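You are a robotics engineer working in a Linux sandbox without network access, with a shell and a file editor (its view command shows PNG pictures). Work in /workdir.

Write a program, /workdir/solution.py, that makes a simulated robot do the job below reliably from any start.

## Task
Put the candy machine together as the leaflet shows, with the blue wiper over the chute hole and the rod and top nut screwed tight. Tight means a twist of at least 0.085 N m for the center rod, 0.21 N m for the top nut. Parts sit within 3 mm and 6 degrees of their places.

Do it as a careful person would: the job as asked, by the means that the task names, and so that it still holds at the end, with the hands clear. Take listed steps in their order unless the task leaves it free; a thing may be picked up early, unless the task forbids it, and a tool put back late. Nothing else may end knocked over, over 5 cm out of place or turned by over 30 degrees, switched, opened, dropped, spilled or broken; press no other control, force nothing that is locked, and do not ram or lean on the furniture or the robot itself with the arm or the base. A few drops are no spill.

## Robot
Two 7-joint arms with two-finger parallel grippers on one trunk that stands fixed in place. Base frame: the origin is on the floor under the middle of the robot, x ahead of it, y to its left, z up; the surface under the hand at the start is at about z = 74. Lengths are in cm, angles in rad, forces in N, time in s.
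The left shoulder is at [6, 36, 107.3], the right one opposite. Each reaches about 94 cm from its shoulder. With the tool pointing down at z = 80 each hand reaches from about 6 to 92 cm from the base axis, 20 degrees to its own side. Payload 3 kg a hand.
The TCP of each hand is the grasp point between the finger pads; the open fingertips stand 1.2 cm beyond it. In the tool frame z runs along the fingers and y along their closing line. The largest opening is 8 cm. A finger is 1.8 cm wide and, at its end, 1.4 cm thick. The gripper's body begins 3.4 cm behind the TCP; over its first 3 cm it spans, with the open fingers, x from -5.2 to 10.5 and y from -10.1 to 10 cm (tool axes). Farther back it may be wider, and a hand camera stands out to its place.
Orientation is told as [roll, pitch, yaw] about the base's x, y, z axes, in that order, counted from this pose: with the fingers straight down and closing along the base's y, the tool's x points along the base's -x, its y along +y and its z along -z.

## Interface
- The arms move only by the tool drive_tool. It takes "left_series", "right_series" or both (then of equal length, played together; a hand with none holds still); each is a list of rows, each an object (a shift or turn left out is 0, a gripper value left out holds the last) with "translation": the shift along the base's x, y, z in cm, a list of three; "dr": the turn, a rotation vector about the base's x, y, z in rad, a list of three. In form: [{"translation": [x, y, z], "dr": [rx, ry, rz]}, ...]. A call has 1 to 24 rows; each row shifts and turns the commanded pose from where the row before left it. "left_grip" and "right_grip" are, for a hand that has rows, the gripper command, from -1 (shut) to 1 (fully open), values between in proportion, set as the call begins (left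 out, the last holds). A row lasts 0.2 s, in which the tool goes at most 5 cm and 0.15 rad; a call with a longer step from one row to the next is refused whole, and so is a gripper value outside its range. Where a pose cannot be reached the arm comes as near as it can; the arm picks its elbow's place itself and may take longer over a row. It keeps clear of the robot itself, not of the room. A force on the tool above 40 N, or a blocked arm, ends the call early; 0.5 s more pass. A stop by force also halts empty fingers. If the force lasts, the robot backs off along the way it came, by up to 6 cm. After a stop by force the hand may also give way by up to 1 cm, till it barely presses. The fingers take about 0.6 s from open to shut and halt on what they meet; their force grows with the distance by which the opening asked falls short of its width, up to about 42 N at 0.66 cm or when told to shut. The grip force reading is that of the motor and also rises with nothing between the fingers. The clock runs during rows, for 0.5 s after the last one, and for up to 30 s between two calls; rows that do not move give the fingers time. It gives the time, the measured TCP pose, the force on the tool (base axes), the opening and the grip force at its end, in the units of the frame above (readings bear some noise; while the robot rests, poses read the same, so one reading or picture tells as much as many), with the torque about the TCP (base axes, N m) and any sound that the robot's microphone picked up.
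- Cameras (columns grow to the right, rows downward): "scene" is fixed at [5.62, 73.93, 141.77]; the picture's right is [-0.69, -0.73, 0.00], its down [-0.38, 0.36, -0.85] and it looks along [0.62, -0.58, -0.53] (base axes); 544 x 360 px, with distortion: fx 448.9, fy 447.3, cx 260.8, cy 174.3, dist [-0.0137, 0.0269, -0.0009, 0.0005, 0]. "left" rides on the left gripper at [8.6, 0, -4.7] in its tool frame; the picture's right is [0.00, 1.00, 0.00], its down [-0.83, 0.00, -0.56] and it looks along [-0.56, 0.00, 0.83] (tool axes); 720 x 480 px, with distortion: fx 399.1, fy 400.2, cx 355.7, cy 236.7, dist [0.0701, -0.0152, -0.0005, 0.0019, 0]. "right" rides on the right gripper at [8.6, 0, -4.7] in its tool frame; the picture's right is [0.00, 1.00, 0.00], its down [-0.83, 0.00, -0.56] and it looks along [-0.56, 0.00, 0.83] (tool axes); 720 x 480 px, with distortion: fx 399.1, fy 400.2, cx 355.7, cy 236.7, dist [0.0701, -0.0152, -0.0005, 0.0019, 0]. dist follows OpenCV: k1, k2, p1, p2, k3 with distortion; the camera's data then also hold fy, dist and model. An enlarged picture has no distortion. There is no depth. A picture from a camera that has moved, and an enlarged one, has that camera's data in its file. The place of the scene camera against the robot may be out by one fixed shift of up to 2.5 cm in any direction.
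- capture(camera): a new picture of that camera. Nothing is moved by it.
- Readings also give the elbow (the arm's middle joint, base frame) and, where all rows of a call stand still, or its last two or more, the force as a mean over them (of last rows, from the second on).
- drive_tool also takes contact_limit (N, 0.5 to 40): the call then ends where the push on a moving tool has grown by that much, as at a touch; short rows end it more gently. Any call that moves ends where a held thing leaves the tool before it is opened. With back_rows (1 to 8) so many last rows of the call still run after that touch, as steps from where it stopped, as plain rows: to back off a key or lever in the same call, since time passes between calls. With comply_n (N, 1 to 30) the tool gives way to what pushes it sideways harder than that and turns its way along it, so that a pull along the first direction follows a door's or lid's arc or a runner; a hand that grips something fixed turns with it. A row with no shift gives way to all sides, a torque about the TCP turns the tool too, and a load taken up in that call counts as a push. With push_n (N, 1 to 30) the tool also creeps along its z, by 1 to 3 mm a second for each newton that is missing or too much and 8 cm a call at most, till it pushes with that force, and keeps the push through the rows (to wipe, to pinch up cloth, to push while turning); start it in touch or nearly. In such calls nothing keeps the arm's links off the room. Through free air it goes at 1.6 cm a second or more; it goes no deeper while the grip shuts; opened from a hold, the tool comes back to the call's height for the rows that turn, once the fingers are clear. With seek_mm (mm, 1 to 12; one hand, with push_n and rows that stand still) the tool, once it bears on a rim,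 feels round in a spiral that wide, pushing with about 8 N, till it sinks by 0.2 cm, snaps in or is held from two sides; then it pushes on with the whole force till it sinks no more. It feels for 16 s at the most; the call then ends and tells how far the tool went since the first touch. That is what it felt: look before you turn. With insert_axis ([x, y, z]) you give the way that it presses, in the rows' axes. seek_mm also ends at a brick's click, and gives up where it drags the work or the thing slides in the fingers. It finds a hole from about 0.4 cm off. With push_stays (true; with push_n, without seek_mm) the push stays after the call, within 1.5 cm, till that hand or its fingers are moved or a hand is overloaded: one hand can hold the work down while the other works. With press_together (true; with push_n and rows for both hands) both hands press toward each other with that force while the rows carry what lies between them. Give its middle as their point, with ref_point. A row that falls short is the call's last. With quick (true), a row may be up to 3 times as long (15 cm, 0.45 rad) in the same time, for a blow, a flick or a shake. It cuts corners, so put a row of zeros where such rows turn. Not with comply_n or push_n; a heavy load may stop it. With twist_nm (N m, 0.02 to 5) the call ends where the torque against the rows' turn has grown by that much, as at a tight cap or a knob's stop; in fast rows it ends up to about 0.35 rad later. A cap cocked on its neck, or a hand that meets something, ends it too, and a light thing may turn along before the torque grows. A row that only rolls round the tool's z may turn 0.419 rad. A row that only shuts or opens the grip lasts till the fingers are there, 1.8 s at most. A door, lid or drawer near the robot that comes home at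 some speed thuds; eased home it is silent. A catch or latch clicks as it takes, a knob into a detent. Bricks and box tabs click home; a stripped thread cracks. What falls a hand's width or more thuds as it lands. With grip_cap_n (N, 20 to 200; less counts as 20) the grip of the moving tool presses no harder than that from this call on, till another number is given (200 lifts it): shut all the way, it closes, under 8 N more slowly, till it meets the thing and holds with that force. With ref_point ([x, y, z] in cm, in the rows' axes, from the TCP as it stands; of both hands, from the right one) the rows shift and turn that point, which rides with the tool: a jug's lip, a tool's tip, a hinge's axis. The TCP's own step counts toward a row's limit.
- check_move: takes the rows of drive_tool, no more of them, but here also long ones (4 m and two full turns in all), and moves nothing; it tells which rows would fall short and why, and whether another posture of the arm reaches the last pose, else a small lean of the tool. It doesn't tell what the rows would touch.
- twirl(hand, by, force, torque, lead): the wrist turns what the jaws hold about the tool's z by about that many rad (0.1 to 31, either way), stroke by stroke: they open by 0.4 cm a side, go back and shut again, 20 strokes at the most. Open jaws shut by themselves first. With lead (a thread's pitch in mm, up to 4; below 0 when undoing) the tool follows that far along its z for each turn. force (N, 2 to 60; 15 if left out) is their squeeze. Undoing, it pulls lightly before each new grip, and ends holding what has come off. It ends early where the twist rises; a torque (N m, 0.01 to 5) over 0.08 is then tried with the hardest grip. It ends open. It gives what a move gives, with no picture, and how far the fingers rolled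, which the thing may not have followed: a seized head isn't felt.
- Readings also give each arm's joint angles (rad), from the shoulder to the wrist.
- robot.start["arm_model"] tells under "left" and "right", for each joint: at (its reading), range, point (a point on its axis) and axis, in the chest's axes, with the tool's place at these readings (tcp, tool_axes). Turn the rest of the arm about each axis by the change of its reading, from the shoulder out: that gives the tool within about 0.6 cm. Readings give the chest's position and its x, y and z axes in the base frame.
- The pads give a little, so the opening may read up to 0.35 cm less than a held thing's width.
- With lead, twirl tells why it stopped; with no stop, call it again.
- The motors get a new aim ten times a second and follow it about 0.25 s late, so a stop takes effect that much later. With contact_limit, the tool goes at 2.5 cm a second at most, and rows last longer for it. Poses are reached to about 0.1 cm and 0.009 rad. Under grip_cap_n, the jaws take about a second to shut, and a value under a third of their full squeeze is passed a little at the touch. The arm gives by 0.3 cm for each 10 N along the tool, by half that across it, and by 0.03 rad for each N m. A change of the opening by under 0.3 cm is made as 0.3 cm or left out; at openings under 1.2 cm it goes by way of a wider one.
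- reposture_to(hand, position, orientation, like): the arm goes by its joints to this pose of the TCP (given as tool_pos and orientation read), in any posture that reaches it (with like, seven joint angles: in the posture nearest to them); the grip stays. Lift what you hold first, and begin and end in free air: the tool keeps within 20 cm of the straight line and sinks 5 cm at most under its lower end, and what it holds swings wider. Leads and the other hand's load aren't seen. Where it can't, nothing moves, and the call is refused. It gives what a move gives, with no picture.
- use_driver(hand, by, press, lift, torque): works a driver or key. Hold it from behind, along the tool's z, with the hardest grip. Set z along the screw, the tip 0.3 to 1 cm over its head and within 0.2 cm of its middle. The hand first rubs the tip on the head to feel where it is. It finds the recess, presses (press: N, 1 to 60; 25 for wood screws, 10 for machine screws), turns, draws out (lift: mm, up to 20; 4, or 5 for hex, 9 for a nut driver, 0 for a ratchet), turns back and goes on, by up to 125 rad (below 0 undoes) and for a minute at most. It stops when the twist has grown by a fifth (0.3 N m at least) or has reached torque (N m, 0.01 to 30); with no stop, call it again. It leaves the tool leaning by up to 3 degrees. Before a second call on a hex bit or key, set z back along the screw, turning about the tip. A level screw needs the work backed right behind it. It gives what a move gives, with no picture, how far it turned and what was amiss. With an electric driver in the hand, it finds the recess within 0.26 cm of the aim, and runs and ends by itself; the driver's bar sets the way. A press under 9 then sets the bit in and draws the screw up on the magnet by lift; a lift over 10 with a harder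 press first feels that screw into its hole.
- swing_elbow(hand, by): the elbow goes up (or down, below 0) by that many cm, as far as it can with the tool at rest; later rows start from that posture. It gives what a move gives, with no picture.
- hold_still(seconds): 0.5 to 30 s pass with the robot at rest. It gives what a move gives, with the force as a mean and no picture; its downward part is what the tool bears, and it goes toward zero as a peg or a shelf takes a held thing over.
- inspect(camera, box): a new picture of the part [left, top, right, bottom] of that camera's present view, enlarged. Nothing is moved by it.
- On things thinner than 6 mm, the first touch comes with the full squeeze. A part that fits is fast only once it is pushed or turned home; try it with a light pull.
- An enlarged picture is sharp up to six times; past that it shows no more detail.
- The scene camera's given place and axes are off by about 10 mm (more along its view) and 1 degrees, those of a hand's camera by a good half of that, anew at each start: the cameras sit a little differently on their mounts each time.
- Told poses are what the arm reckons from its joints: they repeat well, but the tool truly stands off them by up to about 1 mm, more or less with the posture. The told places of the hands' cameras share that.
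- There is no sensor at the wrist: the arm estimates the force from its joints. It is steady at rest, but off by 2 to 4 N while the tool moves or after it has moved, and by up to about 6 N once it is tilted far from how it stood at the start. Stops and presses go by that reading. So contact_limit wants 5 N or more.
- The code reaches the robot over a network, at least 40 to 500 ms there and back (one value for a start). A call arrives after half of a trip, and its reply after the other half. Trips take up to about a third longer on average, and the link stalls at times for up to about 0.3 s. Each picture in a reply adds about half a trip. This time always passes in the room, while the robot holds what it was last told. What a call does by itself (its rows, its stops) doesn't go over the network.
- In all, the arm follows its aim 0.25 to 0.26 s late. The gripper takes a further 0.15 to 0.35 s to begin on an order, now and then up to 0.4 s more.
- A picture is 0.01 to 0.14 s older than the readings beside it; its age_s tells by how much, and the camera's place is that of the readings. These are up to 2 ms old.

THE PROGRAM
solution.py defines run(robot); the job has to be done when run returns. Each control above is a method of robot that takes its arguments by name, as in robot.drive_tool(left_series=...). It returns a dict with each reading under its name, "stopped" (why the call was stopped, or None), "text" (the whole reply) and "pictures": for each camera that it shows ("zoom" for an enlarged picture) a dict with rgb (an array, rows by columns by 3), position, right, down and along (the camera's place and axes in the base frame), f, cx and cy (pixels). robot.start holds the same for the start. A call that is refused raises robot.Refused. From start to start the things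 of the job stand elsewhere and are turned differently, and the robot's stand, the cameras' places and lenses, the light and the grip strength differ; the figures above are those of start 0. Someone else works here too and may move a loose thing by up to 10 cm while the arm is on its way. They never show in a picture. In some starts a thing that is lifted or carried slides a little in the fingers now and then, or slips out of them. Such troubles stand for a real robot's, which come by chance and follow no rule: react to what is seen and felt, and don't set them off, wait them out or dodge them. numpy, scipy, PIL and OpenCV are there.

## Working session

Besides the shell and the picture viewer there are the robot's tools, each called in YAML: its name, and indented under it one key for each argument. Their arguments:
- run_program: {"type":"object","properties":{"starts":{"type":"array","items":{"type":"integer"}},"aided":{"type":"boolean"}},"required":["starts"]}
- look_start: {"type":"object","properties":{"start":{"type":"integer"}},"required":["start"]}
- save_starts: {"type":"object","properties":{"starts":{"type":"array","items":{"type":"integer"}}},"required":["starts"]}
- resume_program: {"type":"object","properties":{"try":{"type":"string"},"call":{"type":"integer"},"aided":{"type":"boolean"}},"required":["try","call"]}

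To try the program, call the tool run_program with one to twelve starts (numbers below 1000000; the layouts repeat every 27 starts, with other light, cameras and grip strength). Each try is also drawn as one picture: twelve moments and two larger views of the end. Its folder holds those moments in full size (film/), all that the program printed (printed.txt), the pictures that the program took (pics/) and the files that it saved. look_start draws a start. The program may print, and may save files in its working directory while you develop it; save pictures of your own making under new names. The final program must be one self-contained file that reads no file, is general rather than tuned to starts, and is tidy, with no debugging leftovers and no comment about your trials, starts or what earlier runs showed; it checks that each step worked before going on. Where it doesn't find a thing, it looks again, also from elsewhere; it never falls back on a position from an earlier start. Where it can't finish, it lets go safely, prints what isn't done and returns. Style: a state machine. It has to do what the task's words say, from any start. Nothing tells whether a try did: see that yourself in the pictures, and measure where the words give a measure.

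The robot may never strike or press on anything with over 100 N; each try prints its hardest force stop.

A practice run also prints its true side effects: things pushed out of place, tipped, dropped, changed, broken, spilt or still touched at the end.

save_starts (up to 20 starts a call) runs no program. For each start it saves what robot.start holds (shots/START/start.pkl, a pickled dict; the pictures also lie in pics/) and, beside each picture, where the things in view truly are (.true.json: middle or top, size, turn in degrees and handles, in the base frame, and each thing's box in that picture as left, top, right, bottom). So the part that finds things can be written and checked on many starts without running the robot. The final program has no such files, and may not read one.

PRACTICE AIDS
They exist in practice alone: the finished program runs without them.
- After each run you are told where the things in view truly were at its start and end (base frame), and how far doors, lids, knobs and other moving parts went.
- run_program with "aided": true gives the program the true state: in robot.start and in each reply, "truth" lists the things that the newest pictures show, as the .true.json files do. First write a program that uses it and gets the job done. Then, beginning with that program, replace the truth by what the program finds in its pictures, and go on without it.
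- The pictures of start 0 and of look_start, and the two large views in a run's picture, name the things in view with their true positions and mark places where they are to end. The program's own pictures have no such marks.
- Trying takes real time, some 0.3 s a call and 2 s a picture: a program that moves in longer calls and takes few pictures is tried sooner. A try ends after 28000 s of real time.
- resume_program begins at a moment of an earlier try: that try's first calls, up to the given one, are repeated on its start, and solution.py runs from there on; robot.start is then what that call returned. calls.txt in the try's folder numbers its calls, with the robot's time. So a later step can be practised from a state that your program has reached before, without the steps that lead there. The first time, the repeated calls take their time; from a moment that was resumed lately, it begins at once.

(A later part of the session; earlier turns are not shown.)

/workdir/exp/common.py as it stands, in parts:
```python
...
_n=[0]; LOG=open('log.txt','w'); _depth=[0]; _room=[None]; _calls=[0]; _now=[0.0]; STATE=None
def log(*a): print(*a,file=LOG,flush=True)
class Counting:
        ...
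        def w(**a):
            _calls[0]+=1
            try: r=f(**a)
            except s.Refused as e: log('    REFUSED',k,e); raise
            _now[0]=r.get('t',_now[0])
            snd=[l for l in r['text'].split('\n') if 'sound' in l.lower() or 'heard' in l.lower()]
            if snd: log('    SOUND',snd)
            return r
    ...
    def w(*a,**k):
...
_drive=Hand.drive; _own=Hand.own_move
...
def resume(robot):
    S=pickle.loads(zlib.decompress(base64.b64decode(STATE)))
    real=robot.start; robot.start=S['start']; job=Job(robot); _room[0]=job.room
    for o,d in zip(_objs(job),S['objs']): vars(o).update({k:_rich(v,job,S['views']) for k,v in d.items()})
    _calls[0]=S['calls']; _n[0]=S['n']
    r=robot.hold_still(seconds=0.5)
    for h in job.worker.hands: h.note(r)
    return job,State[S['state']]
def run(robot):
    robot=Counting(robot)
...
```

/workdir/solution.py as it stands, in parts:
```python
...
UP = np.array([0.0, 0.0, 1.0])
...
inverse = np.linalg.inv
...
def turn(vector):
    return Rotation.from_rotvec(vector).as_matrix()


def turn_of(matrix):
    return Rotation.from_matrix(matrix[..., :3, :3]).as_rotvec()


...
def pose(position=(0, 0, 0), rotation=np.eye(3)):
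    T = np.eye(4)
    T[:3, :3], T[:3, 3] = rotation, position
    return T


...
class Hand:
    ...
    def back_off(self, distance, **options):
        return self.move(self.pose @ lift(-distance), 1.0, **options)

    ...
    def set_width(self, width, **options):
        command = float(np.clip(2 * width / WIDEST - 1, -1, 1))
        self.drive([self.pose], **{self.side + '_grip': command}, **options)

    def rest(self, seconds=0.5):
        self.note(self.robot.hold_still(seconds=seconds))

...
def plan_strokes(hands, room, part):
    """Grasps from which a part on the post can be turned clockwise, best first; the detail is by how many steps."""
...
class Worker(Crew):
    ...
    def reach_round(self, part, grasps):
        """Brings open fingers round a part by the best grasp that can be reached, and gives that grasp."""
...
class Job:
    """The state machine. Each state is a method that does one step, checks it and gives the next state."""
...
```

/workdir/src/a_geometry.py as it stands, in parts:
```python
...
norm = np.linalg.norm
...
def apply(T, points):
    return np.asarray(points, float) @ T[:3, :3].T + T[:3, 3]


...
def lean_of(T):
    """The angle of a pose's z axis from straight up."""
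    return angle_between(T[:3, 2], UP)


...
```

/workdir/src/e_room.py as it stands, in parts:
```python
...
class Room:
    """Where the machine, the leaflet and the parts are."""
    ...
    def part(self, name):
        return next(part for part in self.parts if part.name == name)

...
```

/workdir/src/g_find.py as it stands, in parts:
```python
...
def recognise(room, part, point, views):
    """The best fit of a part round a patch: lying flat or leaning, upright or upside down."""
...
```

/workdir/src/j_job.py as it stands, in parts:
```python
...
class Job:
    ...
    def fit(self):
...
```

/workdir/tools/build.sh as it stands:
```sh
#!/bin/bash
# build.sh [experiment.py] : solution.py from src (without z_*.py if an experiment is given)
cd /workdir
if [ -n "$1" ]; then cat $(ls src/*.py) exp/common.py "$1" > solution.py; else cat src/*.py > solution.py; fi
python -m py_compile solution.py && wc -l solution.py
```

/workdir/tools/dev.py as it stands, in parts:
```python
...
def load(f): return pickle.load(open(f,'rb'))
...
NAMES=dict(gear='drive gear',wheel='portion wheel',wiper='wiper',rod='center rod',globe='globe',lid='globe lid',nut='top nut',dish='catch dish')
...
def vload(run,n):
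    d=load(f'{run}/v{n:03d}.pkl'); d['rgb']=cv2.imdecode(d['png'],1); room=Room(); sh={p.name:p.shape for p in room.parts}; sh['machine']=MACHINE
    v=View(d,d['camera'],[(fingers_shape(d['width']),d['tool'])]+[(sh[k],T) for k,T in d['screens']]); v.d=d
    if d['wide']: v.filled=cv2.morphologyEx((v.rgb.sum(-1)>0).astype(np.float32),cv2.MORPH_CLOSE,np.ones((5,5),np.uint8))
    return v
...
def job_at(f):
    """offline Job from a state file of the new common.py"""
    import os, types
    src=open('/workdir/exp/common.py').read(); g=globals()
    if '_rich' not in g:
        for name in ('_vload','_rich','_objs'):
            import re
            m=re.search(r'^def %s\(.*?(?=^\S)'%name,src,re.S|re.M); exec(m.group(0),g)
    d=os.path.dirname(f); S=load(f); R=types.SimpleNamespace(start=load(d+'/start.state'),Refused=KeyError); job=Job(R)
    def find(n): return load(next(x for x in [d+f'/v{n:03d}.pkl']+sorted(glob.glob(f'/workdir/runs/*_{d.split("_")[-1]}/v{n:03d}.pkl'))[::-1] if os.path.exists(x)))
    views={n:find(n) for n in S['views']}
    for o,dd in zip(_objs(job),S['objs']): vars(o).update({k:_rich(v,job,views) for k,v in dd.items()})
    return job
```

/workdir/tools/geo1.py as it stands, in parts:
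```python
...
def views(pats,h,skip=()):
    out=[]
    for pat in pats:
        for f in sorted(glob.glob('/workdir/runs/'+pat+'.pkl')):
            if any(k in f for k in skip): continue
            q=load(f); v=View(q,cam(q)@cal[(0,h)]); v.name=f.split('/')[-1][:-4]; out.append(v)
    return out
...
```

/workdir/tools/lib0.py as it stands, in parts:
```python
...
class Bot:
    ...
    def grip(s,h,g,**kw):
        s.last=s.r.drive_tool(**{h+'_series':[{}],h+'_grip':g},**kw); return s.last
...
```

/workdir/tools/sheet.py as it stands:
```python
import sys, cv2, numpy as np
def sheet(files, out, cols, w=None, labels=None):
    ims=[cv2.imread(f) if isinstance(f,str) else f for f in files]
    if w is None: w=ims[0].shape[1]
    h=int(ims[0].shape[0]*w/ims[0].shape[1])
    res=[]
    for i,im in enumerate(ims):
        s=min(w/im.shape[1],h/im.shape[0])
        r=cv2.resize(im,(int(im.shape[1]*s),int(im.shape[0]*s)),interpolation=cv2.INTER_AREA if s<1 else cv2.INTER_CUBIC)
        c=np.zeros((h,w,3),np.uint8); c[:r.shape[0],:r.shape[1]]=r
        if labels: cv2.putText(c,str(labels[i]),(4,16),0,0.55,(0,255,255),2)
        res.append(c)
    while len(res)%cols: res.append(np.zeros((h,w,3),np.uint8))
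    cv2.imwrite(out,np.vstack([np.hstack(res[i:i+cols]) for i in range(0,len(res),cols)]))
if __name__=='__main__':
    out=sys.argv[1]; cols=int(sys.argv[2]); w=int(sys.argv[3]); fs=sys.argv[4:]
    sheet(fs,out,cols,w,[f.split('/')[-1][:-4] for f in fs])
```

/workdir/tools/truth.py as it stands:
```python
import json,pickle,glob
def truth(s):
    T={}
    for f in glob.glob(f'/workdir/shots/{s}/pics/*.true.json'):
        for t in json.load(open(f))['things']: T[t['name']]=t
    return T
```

View /tmp/s.png

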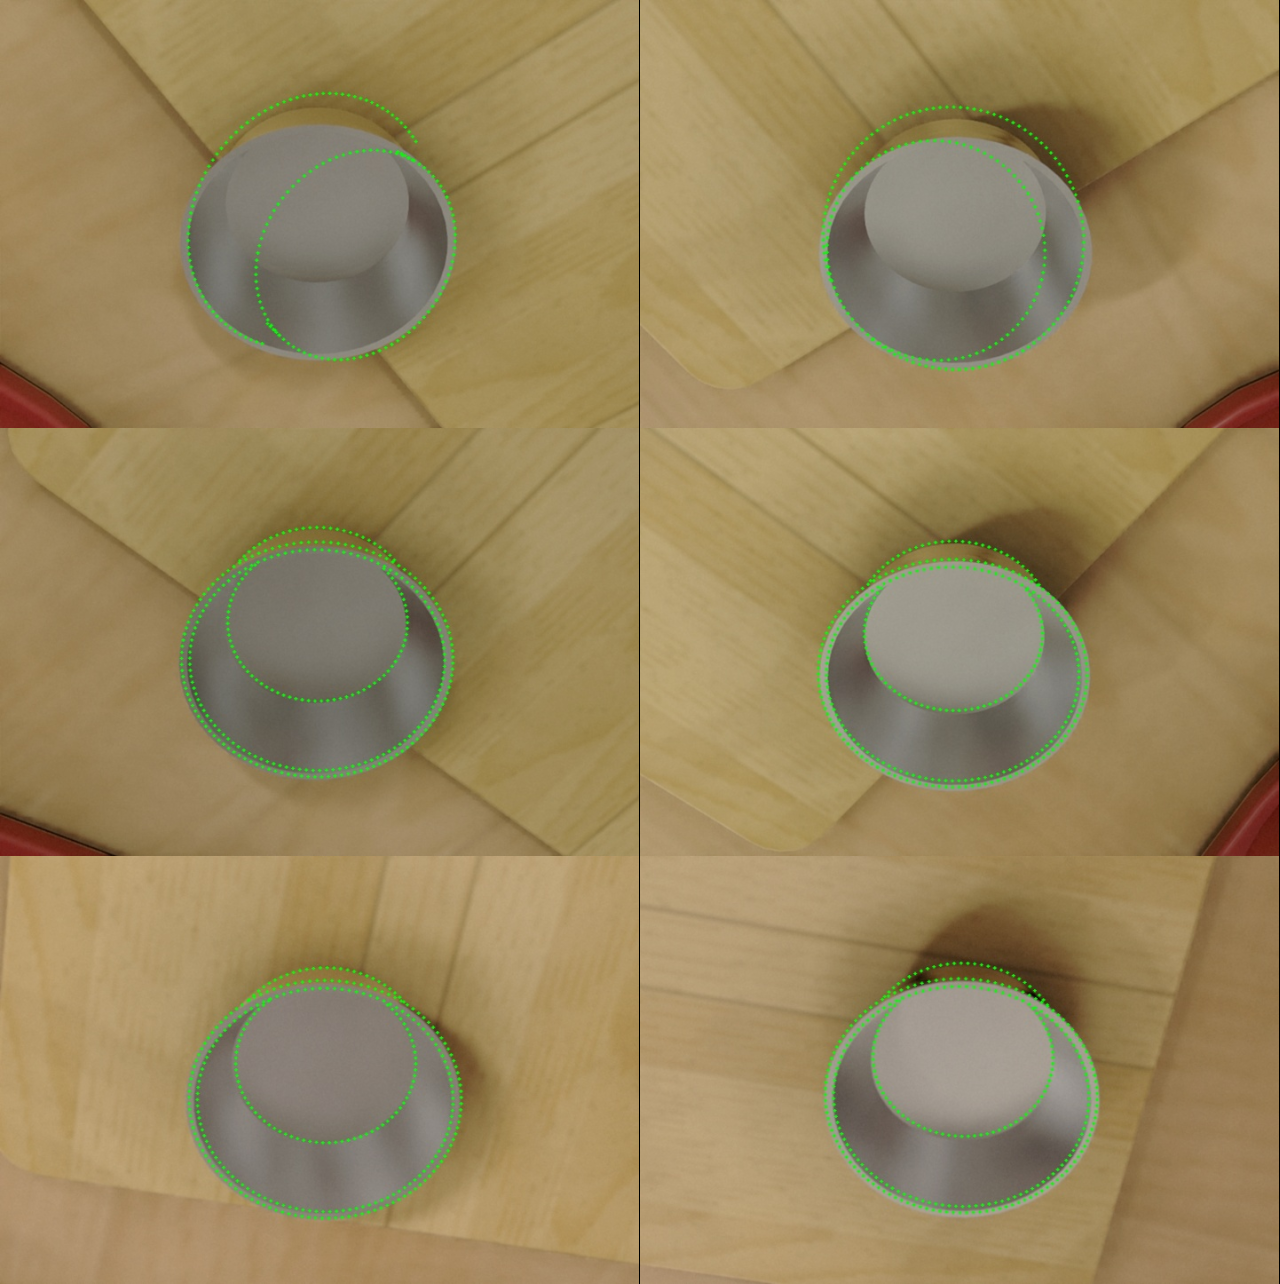

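```bash
cd /workdir; cat > tools/bench_rec.py <<'EOF'
from dev import *
import os, multiprocessing as mp
def cases(pat):
    out=[]
    for f in sorted(glob.glob(f'/workdir/runs/{pat}/f*_recognise.pkl')):
        d=load(f); d['run']=os.path.dirname(f); out.append(d)
    return out
def one(d):
    n=int(d['run'].split('start')[-1])%27; views=[vload(d['run'],k) for k in d['views']]
    room=Room(); room.machine=room.frame=views[0].d['machine']; part=room.part(d['name'])
    t=np.array(truth(n)[NAMES[part.name]]['centre']); near=norm((t-d['guess'])[:2])<4
    t0=time.process_time(); fit=recognise(room,part,d['guess'],views)
    err=apply(fit.pose,part.shape.middle)-t
    return (d['name'],near,f"{os.path.basename(d['run'])} v{d['views'][0]} {d['name']:6s} {'TRUE ' if near else 'other'} old {d['support']:.2f} new {fit.support:.2f} lean {np.degrees(lean_of(fit.pose)):.0f} err {err.round(2)} {time.process_time()-t0:.1f}s",fit.support,lean_of(fit.pose))
if __name__=='__main__':
    C=[c for p in sys.argv[1].split(',') for c in cases(p) if len(sys.argv)<3 or c['name'] in sys.argv[2].split(',')]
    with mp.Pool(2) as P: R=P.map(one,C,1)
    for name in NAMES:
        for near in (True,False):
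            S=sorted([r for r in R if r[0]==name and r[1]==near],key=lambda r:r[3]*(1 if near else -1))
            if S: print(name,near,len(S),np.round([r[3] for r in S[:14]],2)); [print('     ',r[2]) for i,r in enumerate(S) if i<2 or near and r[4]>0.6 and name!='nut']
EOF
export OMP_NUM_THREADS=1; time tools/py tools/bench_rec.py '019_*'
```

```text
gear True 6 [0.83 0.86 0.88 0.88 0.9  0.9 ]
      019_start1 v20 gear   TRUE  old 0.83 new 0.83 lean 15 err [0.03 0.   0.11] 1.6s
      019_start0 v19 gear   TRUE  old 0.86 new 0.86 lean 0 err [ 0.09 -0.04  0.02] 1.7s
wheel True 6 [0.62 0.67 0.88 0.93 0.93 0.94]
      019_start0 v15 wheel  TRUE  old 0.62 new 0.62 lean 0 err [ 0.1  -0.13  0.05] 8.7s
      019_start2 v15 wheel  TRUE  old 0.67 new 0.67 lean 9 err [ 0.09 -0.   -0.32] 8.0s
wiper True 7 [0.74 0.85 0.87 0.87 0.89 0.9  0.91]
      019_start0 v17 wiper  TRUE  old 0.74 new 0.74 lean 2 err [1.62 0.19 0.07] 16.3s
      019_start22 v17 wiper  TRUE  old 0.85 new 0.85 lean 14 err [-1.27 -0.84 -0.32] 2.6s
rod True 6 [0.76 0.76 0.79 0.8  0.81 0.82]
      019_start0 v21 rod    TRUE  old 0.76 new 0.76 lean 0 err [ 0.02 -0.07 -0.12] 6.1s
      019_start1 v22 rod    TRUE  old 0.76 new 0.76 lean 0 err [ 0.02 -0.03  0.01] 6.3s
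rod False 1 [0.32]
      019_start9 v27 rod    other old 0.32 new 0.32 lean 168 err [-7.76  6.1  -0.72] 6.4s
globe True 6 [0.6  0.82 0.82 0.83 0.89 0.95]
      019_start1 v10 globe  TRUE  old 0.60 new 0.60 lean 6 err [0.12 0.02 0.05] 6.4s
      019_start6 v9 globe  TRUE  old 0.82 new 0.82 lean 8 err [ 0.04 -0.14 -0.  ] 6.4s
lid True 8 [0.18 0.22 0.72 0.76 0.8  0.8  0.94 0.97]
      019_start1 v194 lid    TRUE  old 0.18 new 0.18 lean 144 err [ 2.11 -0.81  0.46] 6.5s
      019_start1 v119 lid    TRUE  old 0.22 new 0.22 lean 134 err [ 3.22 -0.84 -0.14] 7.0s
lid False 41 [0.49 0.49 0.44 0.44 0.43 0.43 0.43 0.43 0.43 0.43 0.42 0.42 0.42 0.42]
      019_start1 v196 lid    other old 0.49 new 0.49 lean 42 err [-11.1  -21.51   0.4 ] 5.6s
      019_start1 v96 lid    other old 0.49 new 0.49 lean 7 err [-11.03 -21.34  -1.12] 5.7s
nut True 18 [0.74 0.78 0.78 0.87 0.88 0.88 0.88 0.89 0.89 0.89 0.89 0.9  0.9  0.93]
      019_start0 v75 nut    TRUE  old 0.74 new 0.74 lean 4 err [ 0.15 -0.   -0.01] 7.0s
      019_start0 v116 nut    TRUE  old 0.78 new 0.78 lean 0 err [ 0.15 -0.03  0.02] 6.8s
nut False 1 [0.29]
      019_start0 v79 nut    other old 0.29 new 0.29 lean 121 err [-17.84  14.29   0.52] 6.8s
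dish True 9 [0.5  0.51 0.54 0.74 0.78 0.8  0.83 0.84 0.84]
      019_start9 v13 dish   TRUE  old 0.50 new 0.50 lean 154 err [0.02 0.46 1.01] 4.1s
      019_start9 v112 dish   TRUE  old 0.51 new 0.51 lean 1 err [ 0.03  0.09 -0.14] 6.4s
dish False 9 [0.33 0.32 0.29 0.28 0.27 0.27 0.27 0.27 0.25]
      019_start6 v17 dish   other old 0.33 new 0.33 lean 148 err [  7.04 -33.28  -0.4 ] 4.4s
      019_start9 v17 dish   other old 0.32 new 0.32 lean 150 err [  5.13 -31.24   0.27] 4.3s
real	5m21.475s
user	10m20.695s
sys	0m8.609s
```

```bash
cd /workdir; awk '/== PICK wiper/{p=1} p&&n++<38' runs/019_start1/log.txt | cut -c1-200; echo; for s in 0 1 2 6 9 22; do echo start $s; grep -E "^  search (gear|wheel|wiper|rod|globe|lid|nut|dish) v" runs/019_start$s/log.txt | sed -E 's/  search ([a-z]+) v\[([0-9]+)\] s=([.0-9]+) .* d (\[[^]]*\]) r (\[[^]]*\]).*/\1 \2 \3 \4 \5/' | tr -s ' ' | awk '{gsub(/[\[\]]/," "); m=sqrt($4*$4+$5*$5+$6*$6); r=sqrt($7*$7+$8*$8); printf "%s %.2f d%.2f r%.1f; ", $1,$3,m,r}'; echo; done
```

```text
== PICK wiper call 205 t=302
 > pick wiper
 > reach_round wiper
    r drive1 right_grip=0.10000000000000009 c206 t=304 at [ 63.64 -43.68  90.2 ] w=4.43 g=0 F=[1.9 0.  0.2] M=[-0.12  0.15 -0.04] off [-0.04 -0.02 -0.03]  
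    r drive14  c208 t=308 at [ 29.65 -62.54  82.49] w=4.43 g=0 F=[1.2 0.1 0.4] M=[-0.14  0.22  0.03] off [-0.08  0.   -0.02]  
    r go True [ 29.7 -62.5  82.5] lean 20 yaw -11 off 0.08 swing 1 j=[-0.8  0.1  0.   2.7 -0.3  0.7 -0.3]
  refine wiper v[42] s=0.90 [ 27.687 -62.139  74.901] lean 0.2@-75 yaw -131.3 d [-0.022 -0.025 -0.075] r [-0.   0.  -0.3] (0.1s)
    r drive10 contact_limit=7.0 c211 t=313 at [ 28.21 -62.24  78.21] w=4.43 g=0 F=[1.1 1.2 0.1] M=[-0.15  0.22  0.1 ] off [ 0.02  0.   -0.  ]  
    r drive3 contact_limit=7.0 c212 t=314 at [ 27.93 -62.15  77.56] w=4.43 g=0 F=[1.1 1.2 0.3] M=[-0.16  0.13  0.14] off [-0.01  0.05  0.01]  
    r drive3 contact_limit=7.0 c213 t=316 at [ 27.83 -62.21  77.13] w=4.43 g=0 F=[1.1 0.8 0.4] M=[-0.08  0.09  0.17] off [ 0.01  0.   -0.  ]  
    r drive4 contact_limit=7.0 c214 t=318 at [ 27.68 -62.18  76.74] w=4.43 g=0 F=[1.1 0.5 0.3] M=[-0.03  0.1   0.15] off [ 0.   -0.02 -0.06]  
    r drive1 right_grip=-1.0 grip_cap_n=40 c215 t=319 at [ 27.69 -62.18  76.76] w=2.45 g=30 F=[0.9 0.5 0.4] M=[-0.02  0.08  0.14] off [ 0.01 -0.02 -0.04]  
 > lift_clear
    r drive5 contact_limit=15 c216 t=321 at [ 27.65 -62.13  78.25] w=2.45 g=30 F=[ 1.2  0.1 -0.2] M=[-0.09  0.12 -0.03] off [-0.03  0.03 -0.05]  
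!! TROUBLE the wiper slipped out of the fingers
== RECOVER wiper call 217 t=322
 > withdraw
 > withdraw
    r drive1 right_grip=-0.625 c218 t=324 at [ 28.61 -62.38  81.97] w=1.49 g=0 F=[ 1.   0.2 -0.2] M=[-0.04  0.13 -0.07] off [ 0.01  0.02 -0.01]  
    r drive7 contact_limit=14.0 c219 t=327 at [ 30.63 -62.82  87.65] w=1.49 g=0 F=[ 0.9 -0.4 -0.2] M=[-0.1   0.28 -0.03] off [0.02 0.02 0.03]  
== FIND wiper call 219 t=327
 > find_again wiper
    r drive6  c221 t=329 at [ 22.75 -59.56 101.82] w=1.49 g=0 F=[ 1.4  0.7 -0.3] M=[-0.07  0.19  0.03] off [-0.05  0.04 -0.01]  
    r go True [ 22.8 -59.6 101.8] lean 14 yaw -30 off 0.07 swing 1 j=[-0.9 -0.6  0.   2.8 -0.1  1.2 -0.4]
    r drive18  c225 t=336 at [ 29.16 -68.76 101.82] w=1.49 g=0 F=[1.6 0.9 0.4] M=[-0.34  0.25  0.13] off [ 0.05  0.   -0.01]  
    r go True [ 29.1 -68.8 101.8] lean 14 yaw 90 off 0.06 swing 9 j=[-0.6 -0.5 -0.4  2.7 -0.5  0.7 -2.1]
 > find_part wiper
    r drive3  c229 t=340 at [ 25.55 -71.45  95.44] w=1.49 g=0 F=[ 1.1  0.9 -0.2] M=[-0.21  0.12  0.08] off [-0.01 -0.05  0.03]  
    r go True [ 25.6 -71.4  95.4] lean 4 yaw 90 off 0.06 swing 10 j=[-0.5 -0.3 -0.6  2.7 -0.3  0.7 -2.4]
    r drive20  c233 t=347 at [ 17.63 -64.46  95.41] w=1.49 g=0 F=[0.6 1.2 0.6] M=[-0.22  0.04  0.14] off [ 0.02 -0.02  0.  ]  
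    r swing_elbow {'by': 20} c234 t=348 at [ 17.66 -64.37  95.42] w=1.49 g=0 F=[0.4 0.7 0.3] M=[-0.14 -0.04  0.16] stopped=None | []
    r drive1  c235 t=350 at [ 17.54 -64.5   95.36] w=1.49 g=0 F=[1.4 0.  0.3] M=[-0.05  0.12  0.2 ] off [-0.07 -0.06 -0.05]  
    r go True [ 17.6 -64.4  95.4] lean 4 yaw -0 off 0.10 swing 9 j=[-0.9 -0.6 -0.3  2.9 -0.3  0.8 -0.9]
  recognise wiper v[45, 46] s=0.87 [ 28.155 -62.304  75.008] lean 0.4@41 yaw -125.4  (2.6s)
== CHOOSE wiper call 237 t=351
== PICK wiper call 237 t=351
 > pick wiper
 > reach_round wiper

start 0
gear 0.89 d0.01 r0.2; gear 0.86 d0.03 r0.1; wheel 0.91 d0.02 r0.1; wheel 0.90 d0.01 r0.1; wiper 0.84 d0.06 r0.4; wiper 0.83 d0.01 r0.2; rod 0.90 d0.07 r0.3; rod 0.87 d0.24 r0.1; globe 0.91 d0.19 r2.1; globe 0.82 d0.06 r0.6; globe 0.86 d0.15 r1.9; lid 0.95 d0.02 r0.1; lid 0.95 d0.02 r0.1; 
start 1
gear 0.88 d0.06 r0.1; gear 0.81 d0.02 r0.1; wheel 0.90 d0.03 r0.1; wheel 0.76 d0.01 r0.1; wiper 0.89 d0.07 r0.2; wiper 0.83 d0.04 r0.5; rod 0.83 d0.08 r0.8; rod 0.83 d0.06 r0.4; globe 0.95 d0.42 r5.6; globe 0.62 d0.63 r2.9; globe 0.69 d0.78 r5.4; globe 0.70 d0.21 r4.1; globe 0.71 d0.45 r7.3; lid 0.94 d0.02 r0.1; lid 0.85 d0.02 r0.1; 
start 2
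gear 0.86 d0.10 r0.4; gear 0.89 d0.01 r0.1; wheel 0.88 d0.03 r0.3; wheel 0.81 d0.01 r0.2; wiper 0.89 d0.03 r0.4; wiper 0.88 d0.02 r0.1; rod 0.90 d0.08 r0.4; rod 0.87 d0.05 r0.2; globe 0.87 d0.24 r2.2; globe 0.83 d0.06 r0.6; globe 0.87 d0.11 r1.4; lid 0.90 d0.01 r0.2; lid 0.91 d0.01 r0.0; 
start 6
gear 0.89 d0.49 r1.2; gear 0.85 d0.02 r0.1; wheel 0.92 d0.03 r0.1; wheel 0.90 d0.01 r0.1; wiper 0.91 d0.03 r0.1; wiper 0.88 d0.07 r0.4; rod 0.82 d0.11 r0.6; rod 0.90 d0.07 r0.3; globe 1.04 d0.04 r0.3; globe 0.88 d0.27 r0.9; globe 0.93 d0.37 r1.4; lid 0.82 d0.07 r0.2; lid 0.79 d0.07 r0.4; nut 0.92 d0.06 r0.1; nut 0.89 d0.01 r0.1; dish 0.83 d0.05 r0.3; dish 0.77 d0.03 r0.1; 
start 9
gear 0.86 d0.02 r0.2; gear 0.88 d0.02 r0.2; wheel 0.83 d0.02 r0.2; wheel 0.78 d0.00 r0.1; wiper 0.88 d0.04 r0.4; wiper 0.87 d0.01 r0.1; rod 0.84 d0.09 r0.4; rod 0.84 d0.21 r1.8; globe 0.84 d0.09 r0.8; globe 0.77 d0.08 r1.5; globe 0.77 d0.05 r0.2; lid 0.93 d0.04 r0.1; lid 0.94 d0.02 r0.2; nut 0.90 d0.03 r0.4; nut 0.87 d0.00 r0.0; dish 0.84 d0.02 r0.1; dish 0.81 d0.02 r0.2; 
start 22
gear 0.87 d0.02 r0.1; gear 0.88 d0.02 r0.2; wheel 0.88 d0.05 r0.1; wheel 0.88 d0.01 r0.1; wiper 0.91 d0.01 r0.1; wiper 0.85 d0.01 r0.4; rod 0.89 d0.12 r0.9; rod 0.89 d0.04 r0.1; nut 0.80 d0.06 r0.1; 
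```

```bash
cd /workdir; awk '/== PICK globe/{p=1} /== RECOVER/{if(p)exit} p' runs/019_start1/log.txt | cut -c1-200
```

```text
== PICK globe call 371 t=570
 > pick globe
 > reach_round globe
    r drive1 right_grip=0.8 c372 t=575 at [ 63.07 -41.63 100.3 ] w=7.25 g=0 F=[ 1.  -0.3 -0.8] M=[-0.03  0.05 -0.02] off [-0.04  0.01 -0.03]  
    r drive15  c374 t=579 at [85.5  -8.98 91.68] w=7.25 g=0 F=[ 0.5 -0.3 -1.3] M=[-0.11 -0.02  0.32] off [-0.04 -0.01 -0.05]  
    r swing_elbow {'by': 20} c375 t=580 at [85.49 -8.95 91.75] w=7.25 g=0 F=[-0.5 -0.1  0.1] M=[-0.09 -0.12  0.23] stopped=None | []
    r drive1  c376 t=581 at [85.6  -9.01 91.68] w=7.25 g=0 F=[-0.3  0.9  0.2] M=[-0.2  -0.06  0.23] off [ 0.06 -0.04 -0.05]  
    r go True [85.5 -9.  91.7] lean 24 yaw -162 off 0.09 swing 8 j=[ 0.2  0.9  0.1  1.2 -0.2  0.6 -3. ]
  refine globe v[71] s=0.65 [86.862 -8.951 74.983] lean 5.6@30 yaw 0.9 d [ 0.076  0.046 -0.028] r [ 0.3 -0.8 -1.8] (0.2s)
    r drive9 contact_limit=7.0 c379 t=586 at [87.27 -8.51 87.6 ] w=7.25 g=0 F=[ 0.3  0.5 -0.1] M=[-0.21 -0.09  0.2 ] off [ 0.02  0.04 -0.01]  
    r drive3 contact_limit=7.0 c380 t=587 at [87.54 -8.5  86.92] w=7.25 g=0 F=[0.5 0.2 0.9] M=[-0.14  0.    0.28] off [ 0.04  0.01 -0.04]  
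    r drive3 contact_limit=7.0 c381 t=589 at [87.69 -8.49 86.55] w=7.25 g=0 F=[-0.9 -0.2  0.2] M=[-0.15 -0.12  0.35] off [ 0.04 -0.04 -0.  ]  
    r drive3 contact_limit=7.0 c382 t=590 at [87.84 -8.44 86.16] w=7.25 g=0 F=[0.4 0.6 0. ] M=[-0.14 -0.05  0.27] off [ 0.06 -0.07 -0.07]  
    r drive1 right_grip=-1.0 grip_cap_n=25 c383 t=592 at [87.84 -8.44 86.17] w=5.36 g=24 F=[0.6 0.4 0.3] M=[-0.16 -0.07  0.29] off [ 0.06 -0.07 -0.06]  
 > lift_clear
    r drive5 contact_limit=15 c384 t=594 at [87.87 -8.43 87.67] w=5.36 g=24 F=[ 0.1 -0.1 -1.5] M=[-0.13 -0.13  0.18] off [ 0.09 -0.06 -0.06]  
    r drive4  c385 t=595 at [86.68 -8.8  91.45] w=5.36 g=24 F=[-0.1  1.  -1.9] M=[-0.26 -0.01  0.19] off [ 0.07 -0.12 -0.03]  
  search globe v[72] s=0.95 [86.002 -8.992 80.183] lean 0.0@11 yaw 1.4 d [ 0.301  0.279 -0.069] r [ 2.8 -4.8  0.4] (0.3s)
== FIT globe call 387 t=596
 > carry
    r drive52  c391 t=610 at [ 63.19 -40.94 110.71] w=5.30 g=22 F=[ 1.   0.8 -1.2] M=[-0.05  0.06  0.09] off [ 0.02  0.03 -0.04]  
    r go True [ 63.2 -41.  110.8] lean 24 yaw -102 off 0.06 swing 1 j=[-0.   0.  -0.2  2.   0.5  1.2  1.4]
 > aim
    r drive1 contact_limit=7.0 c392 t=612 at [ 63.19 -40.96 110.72] w=5.30 g=22 F=[ 1.1  0.7 -1.5] M=[-0.02  0.07  0.1 ] off [ 0.02  0.01 -0.03]  
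  search globe v[73] s=0.62 [ 63.287 -41.159  99.154] lean 2.9@-114 yaw 59.2 d [ 0.212  0.508 -0.299] r [ 2.7 -1.  -2.4] (0.3s)
  search globe v[73] s=0.69 [ 63.412 -41.239  98.9  ] lean 5.4@-106 yaw 64.8 d [ 0.337  0.428 -0.553] r [ 5.2 -1.5  3.3] (0.5s)
  refine machine v[74, 75] s=0.60 [ 63.077 -41.668  74.104] lean 0.1@-90 yaw 136.4 d [ 0.046 -0.     0.11 ] r [ 0.1 -0.   0.1] (0.3s)
 > aim
    r drive25 contact_limit=7.0 c400 t=625 at [ 63.31 -40.41  98.24] w=5.30 g=22 F=[ 0.8  0.1 -0.9] M=[0.01 0.01 0.25] off [ 0.07 -0.06 -0.1 ]  
  search globe v[76] s=0.70 [ 63.006 -41.862  86.599] lean 4.0@53 yaw 61.5 d [-0.154 -0.14   0.037] r [-3.2  2.5  0.3] (0.4s)
  search globe v[76] s=0.71 [ 62.995 -42.14   86.57 ] lean 7.3@72 yaw 62.2 d [-0.165 -0.418  0.007] r [-6.9  2.4  1.1] (0.5s)
  refine machine v[77, 78] s=0.53 [ 63.079 -41.668  74.087] lean 0.1@-61 yaw 136.4 d [ 0.002  0.016 -0.018] r [0.1 0.1 0. ] (0.4s)
 > lower
    r drive2 contact_limit=7.0 c407 t=633 at [ 63.18 -40.58  97.63] w=5.30 g=23 F=[-0.4  0.  -1.7] M=[ 0.   -0.02  0.11] off [ 0.04 -0.07 -0.06]  
    r drive3 contact_limit=7.0 c408 t=634 at [ 63.07 -40.64  96.96] w=5.30 g=22 F=[ 0.4  0.4 -0.3] M=[-0.1   0.05  0.19] off [ 0.03 -0.03 -0.06]  
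    r drive3 contact_limit=7.0 c409 t=635 at [ 63.05 -40.74  96.51] w=5.30 g=22 F=[-0.1 -1.1 -0.5] M=[ 0.01 -0.09  0.21] off [ 0.07 -0.01 -0.08]  
    r drive3 contact_limit=7.0 c410 t=637 at [ 62.95 -40.85  96.2 ] w=5.30 g=22 F=[ 0.6  0.8 -0.6] M=[-0.21 -0.06  0.18] off [ 0.05 -0.02 -0.05]  
    r drive7 contact_limit=7.0 c411 t=639 at [ 62.89 -40.87  95.56] w=5.30 g=22 F=[-0.7  0.2 -0.8] M=[-0.12 -0.04  0.18] off [-0.01 -0.04 -0.  ]  
    r drive15 contact_limit=7.0 c412 t=642 at [ 63.   -40.84  95.45] w=5.30 g=22 F=[-0.4  0.  -2.1] M=[-0.03 -0.19  0.08] off [ 0.1  -0.01  0.63] STOP stopped in row 10 (right hand): TOUCH 
 > let_go
    r drive1 right_grip=0.625 c413 t=643 at [ 63.01 -40.83  95.48] w=6.48 g=0 F=[ 0.4 -0.2 -0.5] M=[-0.02 -0.12  0.11] off [0.01 0.01 0.03]  
    r drive6  c414 t=645 at [ 62.06 -42.89 101.08] w=6.48 g=0 F=[-0.6 -0.9  0. ] M=[-0.17 -0.08  0.02] off [-0.06  0.03  0.07]  
== CHECK globe call 414 t=645
 > seat_error globe
  refine machine v[79, 80] s=0.59 [ 63.083 -41.665  74.124] lean 0.1@-68 yaw 135.8 d [-0.005  0.02   0.038] r [ 0.1  0.  -0.6] (0.4s)
  refine globe v[81] s=0.72 [ 63.121 -41.565  83.738] lean 0.3@-94 yaw 59.3 d [-0.08   0.131  0.053] r [ 0.5  0.1 -1.8] (0.2s)
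  SEAT globe [0.12  0.054 0.006]
== CHOOSE globe call 420 t=651
== PICK lid call 420 t=651
 > pick lid
 > reach_round lid
    r drive1 right_grip=0.8999999999999999 c421 t=653 at [ 62.05 -42.92 101.05] w=7.60 g=0 F=[0.1 0.  0. ] M=[-0.25 -0.01  0.08] off [-0.07  0.    0.04]  
    r drive31  c424 t=661 at [ 69.36 -18.92  82.78] w=7.60 g=0 F=[ 0.  -0.3  1.1] M=[-0.04  0.06  0.15] off [-0.07 -0.03  0.01]  
    r go True [ 69.4 -18.9  82.8] lean 0 yaw 66 off 0.07 swing 4 j=[ 0.2  0.7  0.1  1.8 -0.1  0.7 -0.8]
  refine lid v[82] s=0.94 [ 69.455 -18.883  74.919] lean 0.1@-143 yaw -9.5 d [ 0.006  0.011 -0.056] r [ 0.1  0.1 -0. ] (0.1s)
    r drive10 contact_limit=7.0 c427 t=666 at [ 69.38 -18.9   78.26] w=7.60 g=0 F=[0.1 0.1 0.1] M=[-0.11  0.09  0.28] off [-0.07 -0.01  0.04]  
    r drive3 contact_limit=7.0 c428 t=667 at [ 69.45 -18.91  77.51] w=7.60 g=0 F=[0.7 1.  0.7] M=[-0.21  0.08  0.28] off [-0.05 -0.04 -0.01]  
    r drive4 contact_limit=7.0 c429 t=669 at [ 69.47 -18.9   77.14] w=7.60 g=0 F=[ 0.2 -0.1 -0.4] M=[-0.09  0.03  0.28] off [-0.04 -0.05  0.07]  
    r drive3 contact_limit=7.0 c430 t=670 at [ 69.42 -18.93  76.75] w=7.60 g=0 F=[0.7 0.8 1.2] M=[-0.23  0.09  0.33] off [-0.07 -0.09  0.03]  
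    r drive1 right_grip=-1.0 grip_cap_n=25 c431 t=672 at [ 69.44 -18.93  76.76] w=5.70 g=24 F=[0.9 0.8 1.1] M=[-0.22  0.09  0.32] off [-0.05 -0.09  0.04]  
 > lift_clear
    r drive5 contact_limit=15 c432 t=674 at [ 69.43 -18.9   78.2 ] w=5.70 g=24 F=[ 0.5  0.4 -0.8] M=[-0.21  0.08  0.04] off [-0.06 -0.06 -0.02]  
    r drive4  c433 t=675 at [ 69.42 -18.88  82.18] w=5.70 g=24 F=[ 0.  -0.6 -1.1] M=[-0.09 -0.09  0.1 ] off [-0.06 -0.04 -0.04]  
  search lid v[83] s=0.94 [ 69.438 -18.865  80.429] lean 0.1@-123 yaw -7.4 d [ 0.003 -0.021  0.009] r [ 0.1 -0.   2.1] (0.2s)
== FIT lid call 435 t=676
 > carry
    r drive30  c438 t=685 at [ 63.04 -41.68 102.48] w=5.70 g=24 F=[ 0.5  0.4 -0.3] M=[-0.05  0.08  0.11] off [-0.06 -0.03  0.02]  
    r go True [ 63.1 -41.7 102.5] lean 0 yaw -91 off 0.07 swing 2 j=[ 0.2  0.1 -0.3  2.   0.   1.   1.5]
 > aim
    r drive1 contact_limit=7.0 c439 t=686 at [ 63.04 -41.68 102.47] w=5.70 g=24 F=[ 0.4  0.4 -0.3] M=[-0.05  0.06  0.11] off [-0.06 -0.03  0.01]  
  search lid v[84] s=0.85 [ 63.031 -41.696 100.646] lean 0.2@-12 yaw -163.7 d [0.004 0.014 0.008] r [ 0.1 -0.   0.2] (0.2s)
  refine fittedrod v[85, 86] s=0.59 [ 63.078 -41.7    74.084] lean 0.0@-125 yaw 135.4 d [-0.012 -0.019 -0.04 ] r [ 0.  -0.  -0.4] (0.2s)
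 > lower
    r drive4 contact_limit=7.0 c446 t=694 at [ 63.07 -41.72 100.5 ] w=5.70 g=24 F=[ 0.1  0.1 -0.4] M=[-0.03  0.03  0.24] off [-0.01 -0.04 -0.01]  
    r drive3 contact_limit=7.0 c447 t=695 at [ 63.09 -41.71  99.85] w=5.70 g=24 F=[1.7 0.7 0.2] M=[-0.09  0.03  0.26] off [-0.   -0.05  0.04]  
    r drive4 contact_limit=7.0 c448 t=697 at [ 63.07 -41.72  99.4 ] w=5.70 g=23 F=[0.6 1.  0.4] M=[-0.2  -0.15  0.31] off [-0.01 -0.07  0.04]  
    r drive3 contact_limit=7.0 c449 t=698 at [ 63.09 -41.72  98.99] w=5.70 g=24 F=[ 0.4  1.1 -0.2] M=[-0.24 -0.12  0.33] off [ 0.   -0.08 -0.02]  
    r drive8 contact_limit=7.0 c450 t=700 at [ 63.05 -41.68  98.33] w=5.70 g=24 F=[ 1.   0.6 -0.5] M=[-0.2   0.06  0.3 ] off [-0.04 -0.04  0.02]  
    r drive8 contact_limit=7.0 c451 t=703 at [ 63.06 -41.69  96.29] w=5.70 g=24 F=[0.3 0.5 1. ] M=[-0.1   0.05  0.22] off [-0.03 -0.05  0.1 ] STOP stopped in row 8 (right hand): TOUCH 
    r drive2 push_n=8 seek_mm=3 insert_axis=[0, 0, -1] c452 t=721 at [ 63.38 -41.66  96.1 ] w=5.58 g=20 F=[-8.1  4.2 10.2] M=[0.02 0.12 0.12] off [ 0.32  0.03 -0.19]  ['the right tool went since the f
    r drive14 contact_limit=7.0 c453 t=723 at [ 63.31 -41.63  96.07] w=5.58 g=20 F=[-4.6  3.   1. ] M=[ 0.01 -0.02  0.1 ] off [-0.07  0.03  0.66] STOP stopped in row 10 (right hand): TOUCH 
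 > let_go
    r drive1 right_grip=0.6950000000000001 c454 t=726 at [ 63.23 -41.6   96.03] w=6.76 g=0 F=[-0.1  0.5  1.2] M=[-0.07 -0.14  0.11] off [-0.08  0.03 -0.04]  
    r drive6  c455 t=728 at [ 63.58 -41.84 102.05] w=6.76 g=0 F=[-0.4  1.4 -0.3] M=[-0.24 -0.09  0.03] off [ 0.19 -0.23 -0.02]  
== CHECK lid call 455 t=728
 > seat_error lid
  refine fittedrod v[87, 88] s=0.60 [ 63.114 -41.75   74.065] lean 0.1@137 yaw 135.6 d [ 0.047 -0.034 -0.019] r [-0.1 -0.1  0.2] (0.3s)
  refine lid v[89] s=0.51 [ 63.227 -41.618  94.531] lean 5.0@83 yaw -164.6 d [-0.065  0.025  0.284] r [-5.1  0.2  0.2] (0.1s)
  SEAT lid [0.179 0.366 0.088]
!! TROUBLE the lid is 0.18 cm beside its seat, 0.37 cm above it and 5 degrees off
```

```bash
cd /workdir; cat > /tmp/a.py <<'EOF'
from dev import *
L=[cv2.imread(f'runs/019_start1/k{n:03d}_globe.jpg') for n in (72,73,76,81)]+[cv2.imread(f) for f in sorted(glob.glob('runs/019_start6/k*_globe.jpg'))[3:5]]
sheet(L,'/tmp/s.png',2,720)
EOF
tools/py /tmp/a.py
```

```text
(no output)
```

View /tmp/s.png

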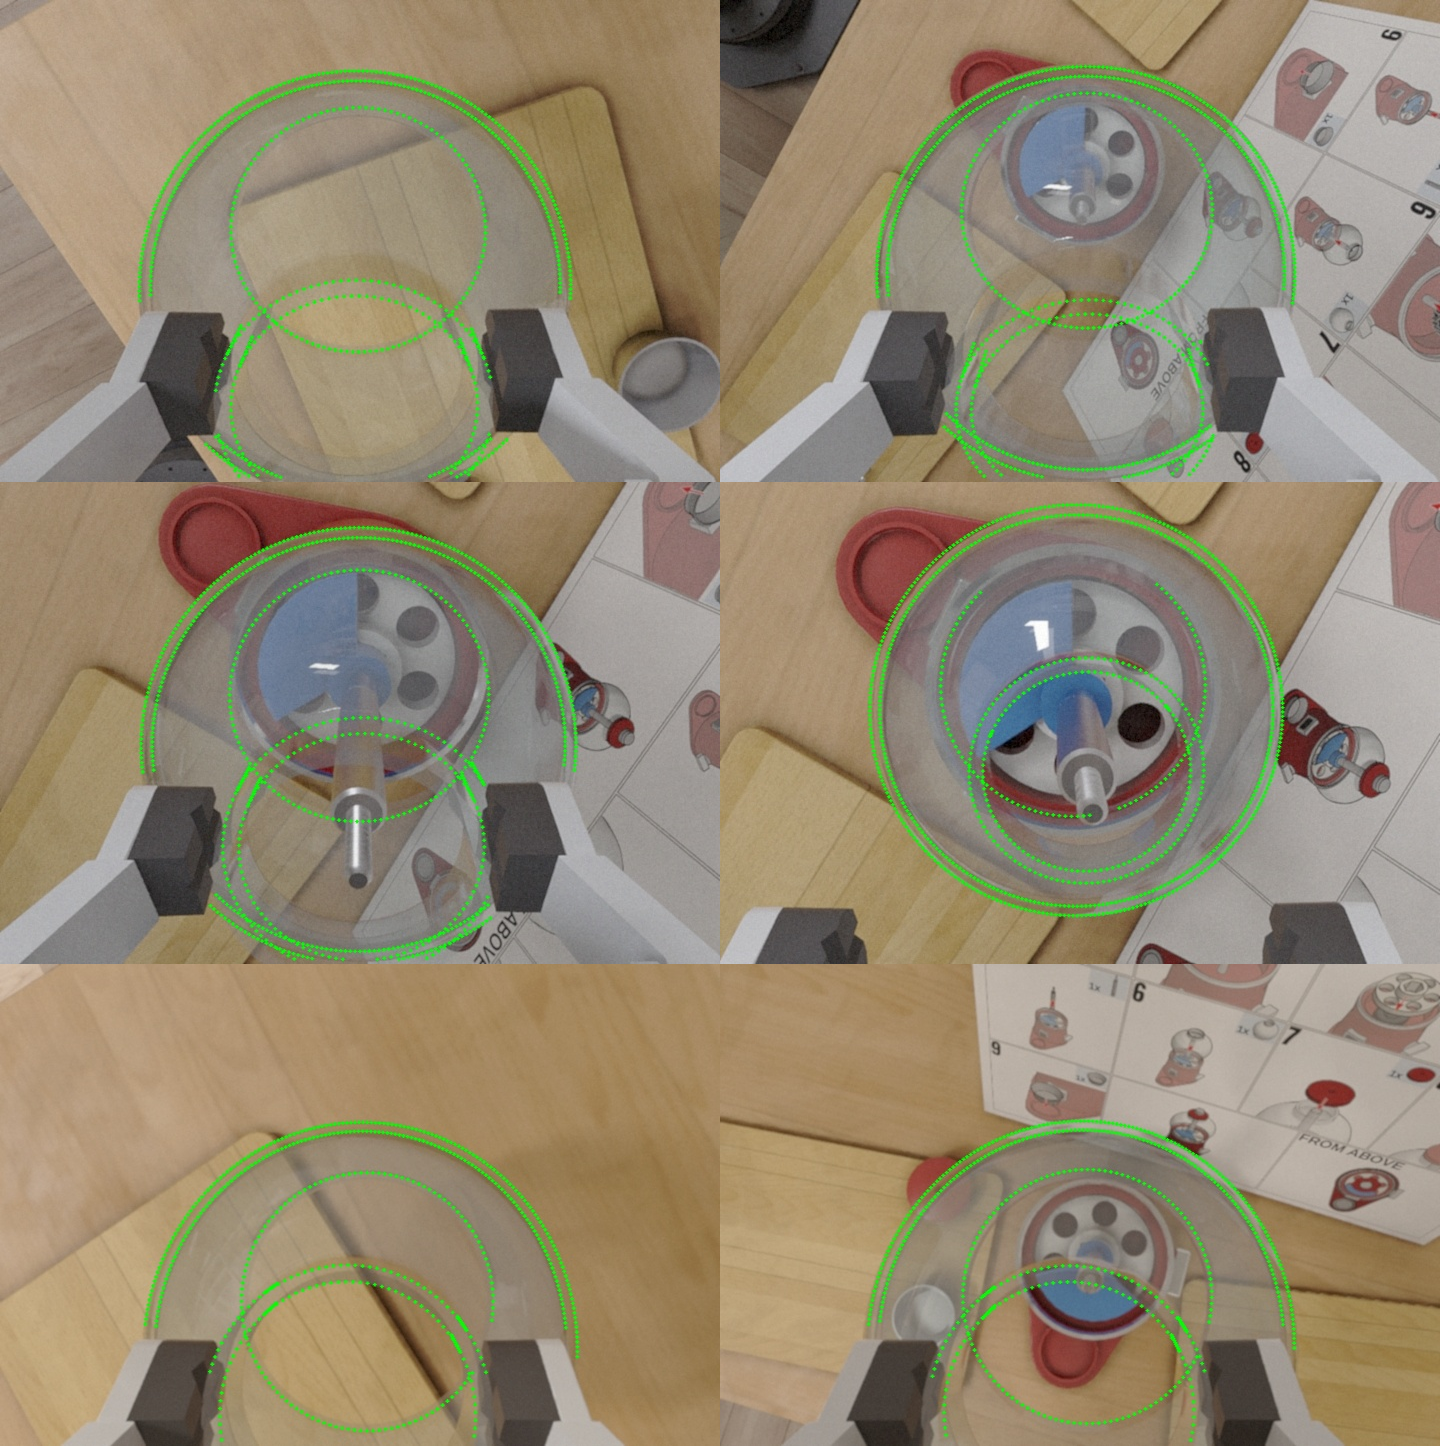

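```bash
cd /workdir; cat > tools/resume.sh <<'EOF'
#!/bin/bash
# resume.sh exp/X.py runs/R/sNNNN_x.state ... : solution.py that goes on from that state (the one whose hand poses match)
cd /workdir; tools/build.sh $1; shift
python - "$@" >> solution.py <<'PY'
import pickle,sys,os,zlib,base64,glob
A=[]
for f in sys.argv[1:]:
    d=os.path.dirname(f); S=pickle.load(open(f,'rb')); S['start']=pickle.load(open(d+'/start.state','rb'))
    def find(n):
        c=[d+f'/v{n:03d}.pkl']+sorted(glob.glob(f'runs/*_{d.split("_")[-1]}/v{n:03d}.pkl'))[::-1]
        return pickle.load(open(next(x for x in c if os.path.exists(x)),'rb'))
    S['views']={n:find(n) for n in S['views']}; A.append(S); print(d,'resume call',S['calls'],file=sys.stderr)
print("STATE='%s'"%base64.b64encode(zlib.compress(pickle.dumps(A))).decode())
PY
ls -la solution.py
EOF
python - <<'EOF'
s=open('/workdir/exp/common.py').read()
s=s.replace("""    S=pickle.loads(zlib.decompress(base64.b64decode(STATE)))
    real=robot.start; robot.start=S['start']; job=Job(robot); _room[0]=job.room
""","""    r=robot.hold_still(seconds=0.5)
    S=min(pickle.loads(zlib.decompress(base64.b64decode(STATE))),key=lambda S:sum(norm(o['measured'][:3,3]-r[o['side']+'_tool_pos']) for o in S['objs'][3:5]))
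    robot.start=S['start']; job=Job(robot); _room[0]=job.room
""").replace("""    _calls[0]=S['calls']; _n[0]=S['n']
    r=robot.hold_still(seconds=0.5)
""","""    _calls[0]=S['calls']+1; _n[0]=S['n']
""")
open('/workdir/exp/common.py','w').write(s)
EOF
cat > exp/e11.py <<'EOF'
def tr(robot,side):
    T=robot.capture(camera=side)['truth']; T=T['things'] if isinstance(T,dict) and 'things' in T else T
    if isinstance(T,dict): T=[t for v in T.values() for t in (v['things'] if isinstance(v,dict) else v)]
    return {t['name'][-8:]:(t['yaw'],t['centre'][2]) for t in T if t['name'] in ('center rod','candy machine base','top nut','globe lid','globe','wiper')}
def run(robot):
    robot=Counting(robot); job,state=resume(robot); w=job.worker; part=job.part
    stroke=w.reach_round(part,plan_strokes(w.hands,w.room,part)); h=stroke.hand; start=h.pose
    at=lambda a: pose(start[:3,3],turn(-a*UP)@start[:3,:3])
    def mz(n=1,s=1.0):
        out=[]
        for _ in range(n): h.rest(s); out.append(h.torque[2])
        return np.array(out)
    def goto(a,b,step=0.1,**k):
        n=max(1,int(np.ceil(abs(b-a)/step))); return _drive(h,[at(a+(b-a)*i/n) for i in range(1,n+1)],**k)
    def now(): return -turn_of(h.measured@inverse(start))[2]
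    log('open 0.5s',mz(6,0.5),'3s',mz(4,3)); log(h.reply['text']); log(tr(robot,h.side))
    for a in np.arange(0,1.5,0.25): goto(a,a+0.25); log('free',round(now(),2),mz(2,1.5))
    goto(1.5,0,0.14); log('free back',mz(2,1.5))
    h.set_width(0,grip_cap_n=200); log('shut',mz(2,1.5),h.reply[h.side+'_grip_force'])
    for a in np.arange(0,1.5,0.075): goto(a,a+0.075); log('fwd',round(now(),2),mz(2,1.5),h.force.round(1),tr(robot,h.side))
    h.set_width(part.grip.width+1); log('opened',mz(2,1.5),tr(robot,h.side)); goto(1.5,0,0.14)
    for cap in (0.2,0.25,0.3,0.4,0.5):
        h.set_width(0,grip_cap_n=200); m0=mz(1,1.5); r=goto(0,1.7,0.14,twist_nm=cap); a=now(); m1=mz(1,1.5); h.set_width(part.grip.width+1)
        log('cap',cap,'stop' if r else 'ran',round(a,2),m0,m1,mz(1,1.5),tr(robot,h.side)); goto(a,0,0.14)
    log(h.reply['text'])
    goto(0,1.5,0.14); log('free fwd',mz(2,1.5)); h.set_width(0,grip_cap_n=200); log('shut',mz(2,1.5))
    for a in np.arange(1.5,0.9,-0.04): goto(a,a-0.04); log('rev',round(now(),2),mz(2,1.5),tr(robot,h.side))
    h.set_width(part.grip.width+1); log('opened',mz(2,1.5),tr(robot,h.side)); goto(0.9,0,0.14)
    h.set_width(0,grip_cap_n=200); log('shut',mz(2,1.5))
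    for a in np.arange(0,1.0,0.05): goto(a,a+0.05); log('fwd',round(now(),2),mz(2,1.5),tr(robot,h.side))
    h.set_width(part.grip.width+1); log('opened',mz(2,1.5),tr(robot,h.side)); h.back_off(6)
EOF
ls runs/019_start0/s0448* runs/019_start9/s0649* runs/019_start6/s0679* runs/019_start9/s0441*; tools/resume.sh exp/e11.py runs/019_start0/s0448_choose_rod.state runs/019_start9/s0649_choose_nut.state runs/019_start6/s0679_choose_nut.state runs/019_start9/s0441_choose_rod.state; sed -n '448p' runs/019_start0/calls.txt
```

```text
runs/019_start0/s0448_bring_out_nut.state
runs/019_start0/s0448_choose_rod.state
runs/019_start0/s0448_recover_nut.state
runs/019_start6/s0679_choose_nut.state
runs/019_start6/s0679_find_dish.state
runs/019_start9/s0441_choose_rod.state
runs/019_start9/s0441_pick_globe.state
runs/019_start9/s0649_choose_nut.state
runs/019_start9/s0649_find_dish.state
2117 solution.py
-rw-r--r-- 1 agent agent 8347993 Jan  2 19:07 solution.py
448 712.2 s inspect
runs/019_start0 resume call 448
runs/019_start9 resume call 649
runs/019_start6 resume call 679
runs/019_start9 resume call 441
```

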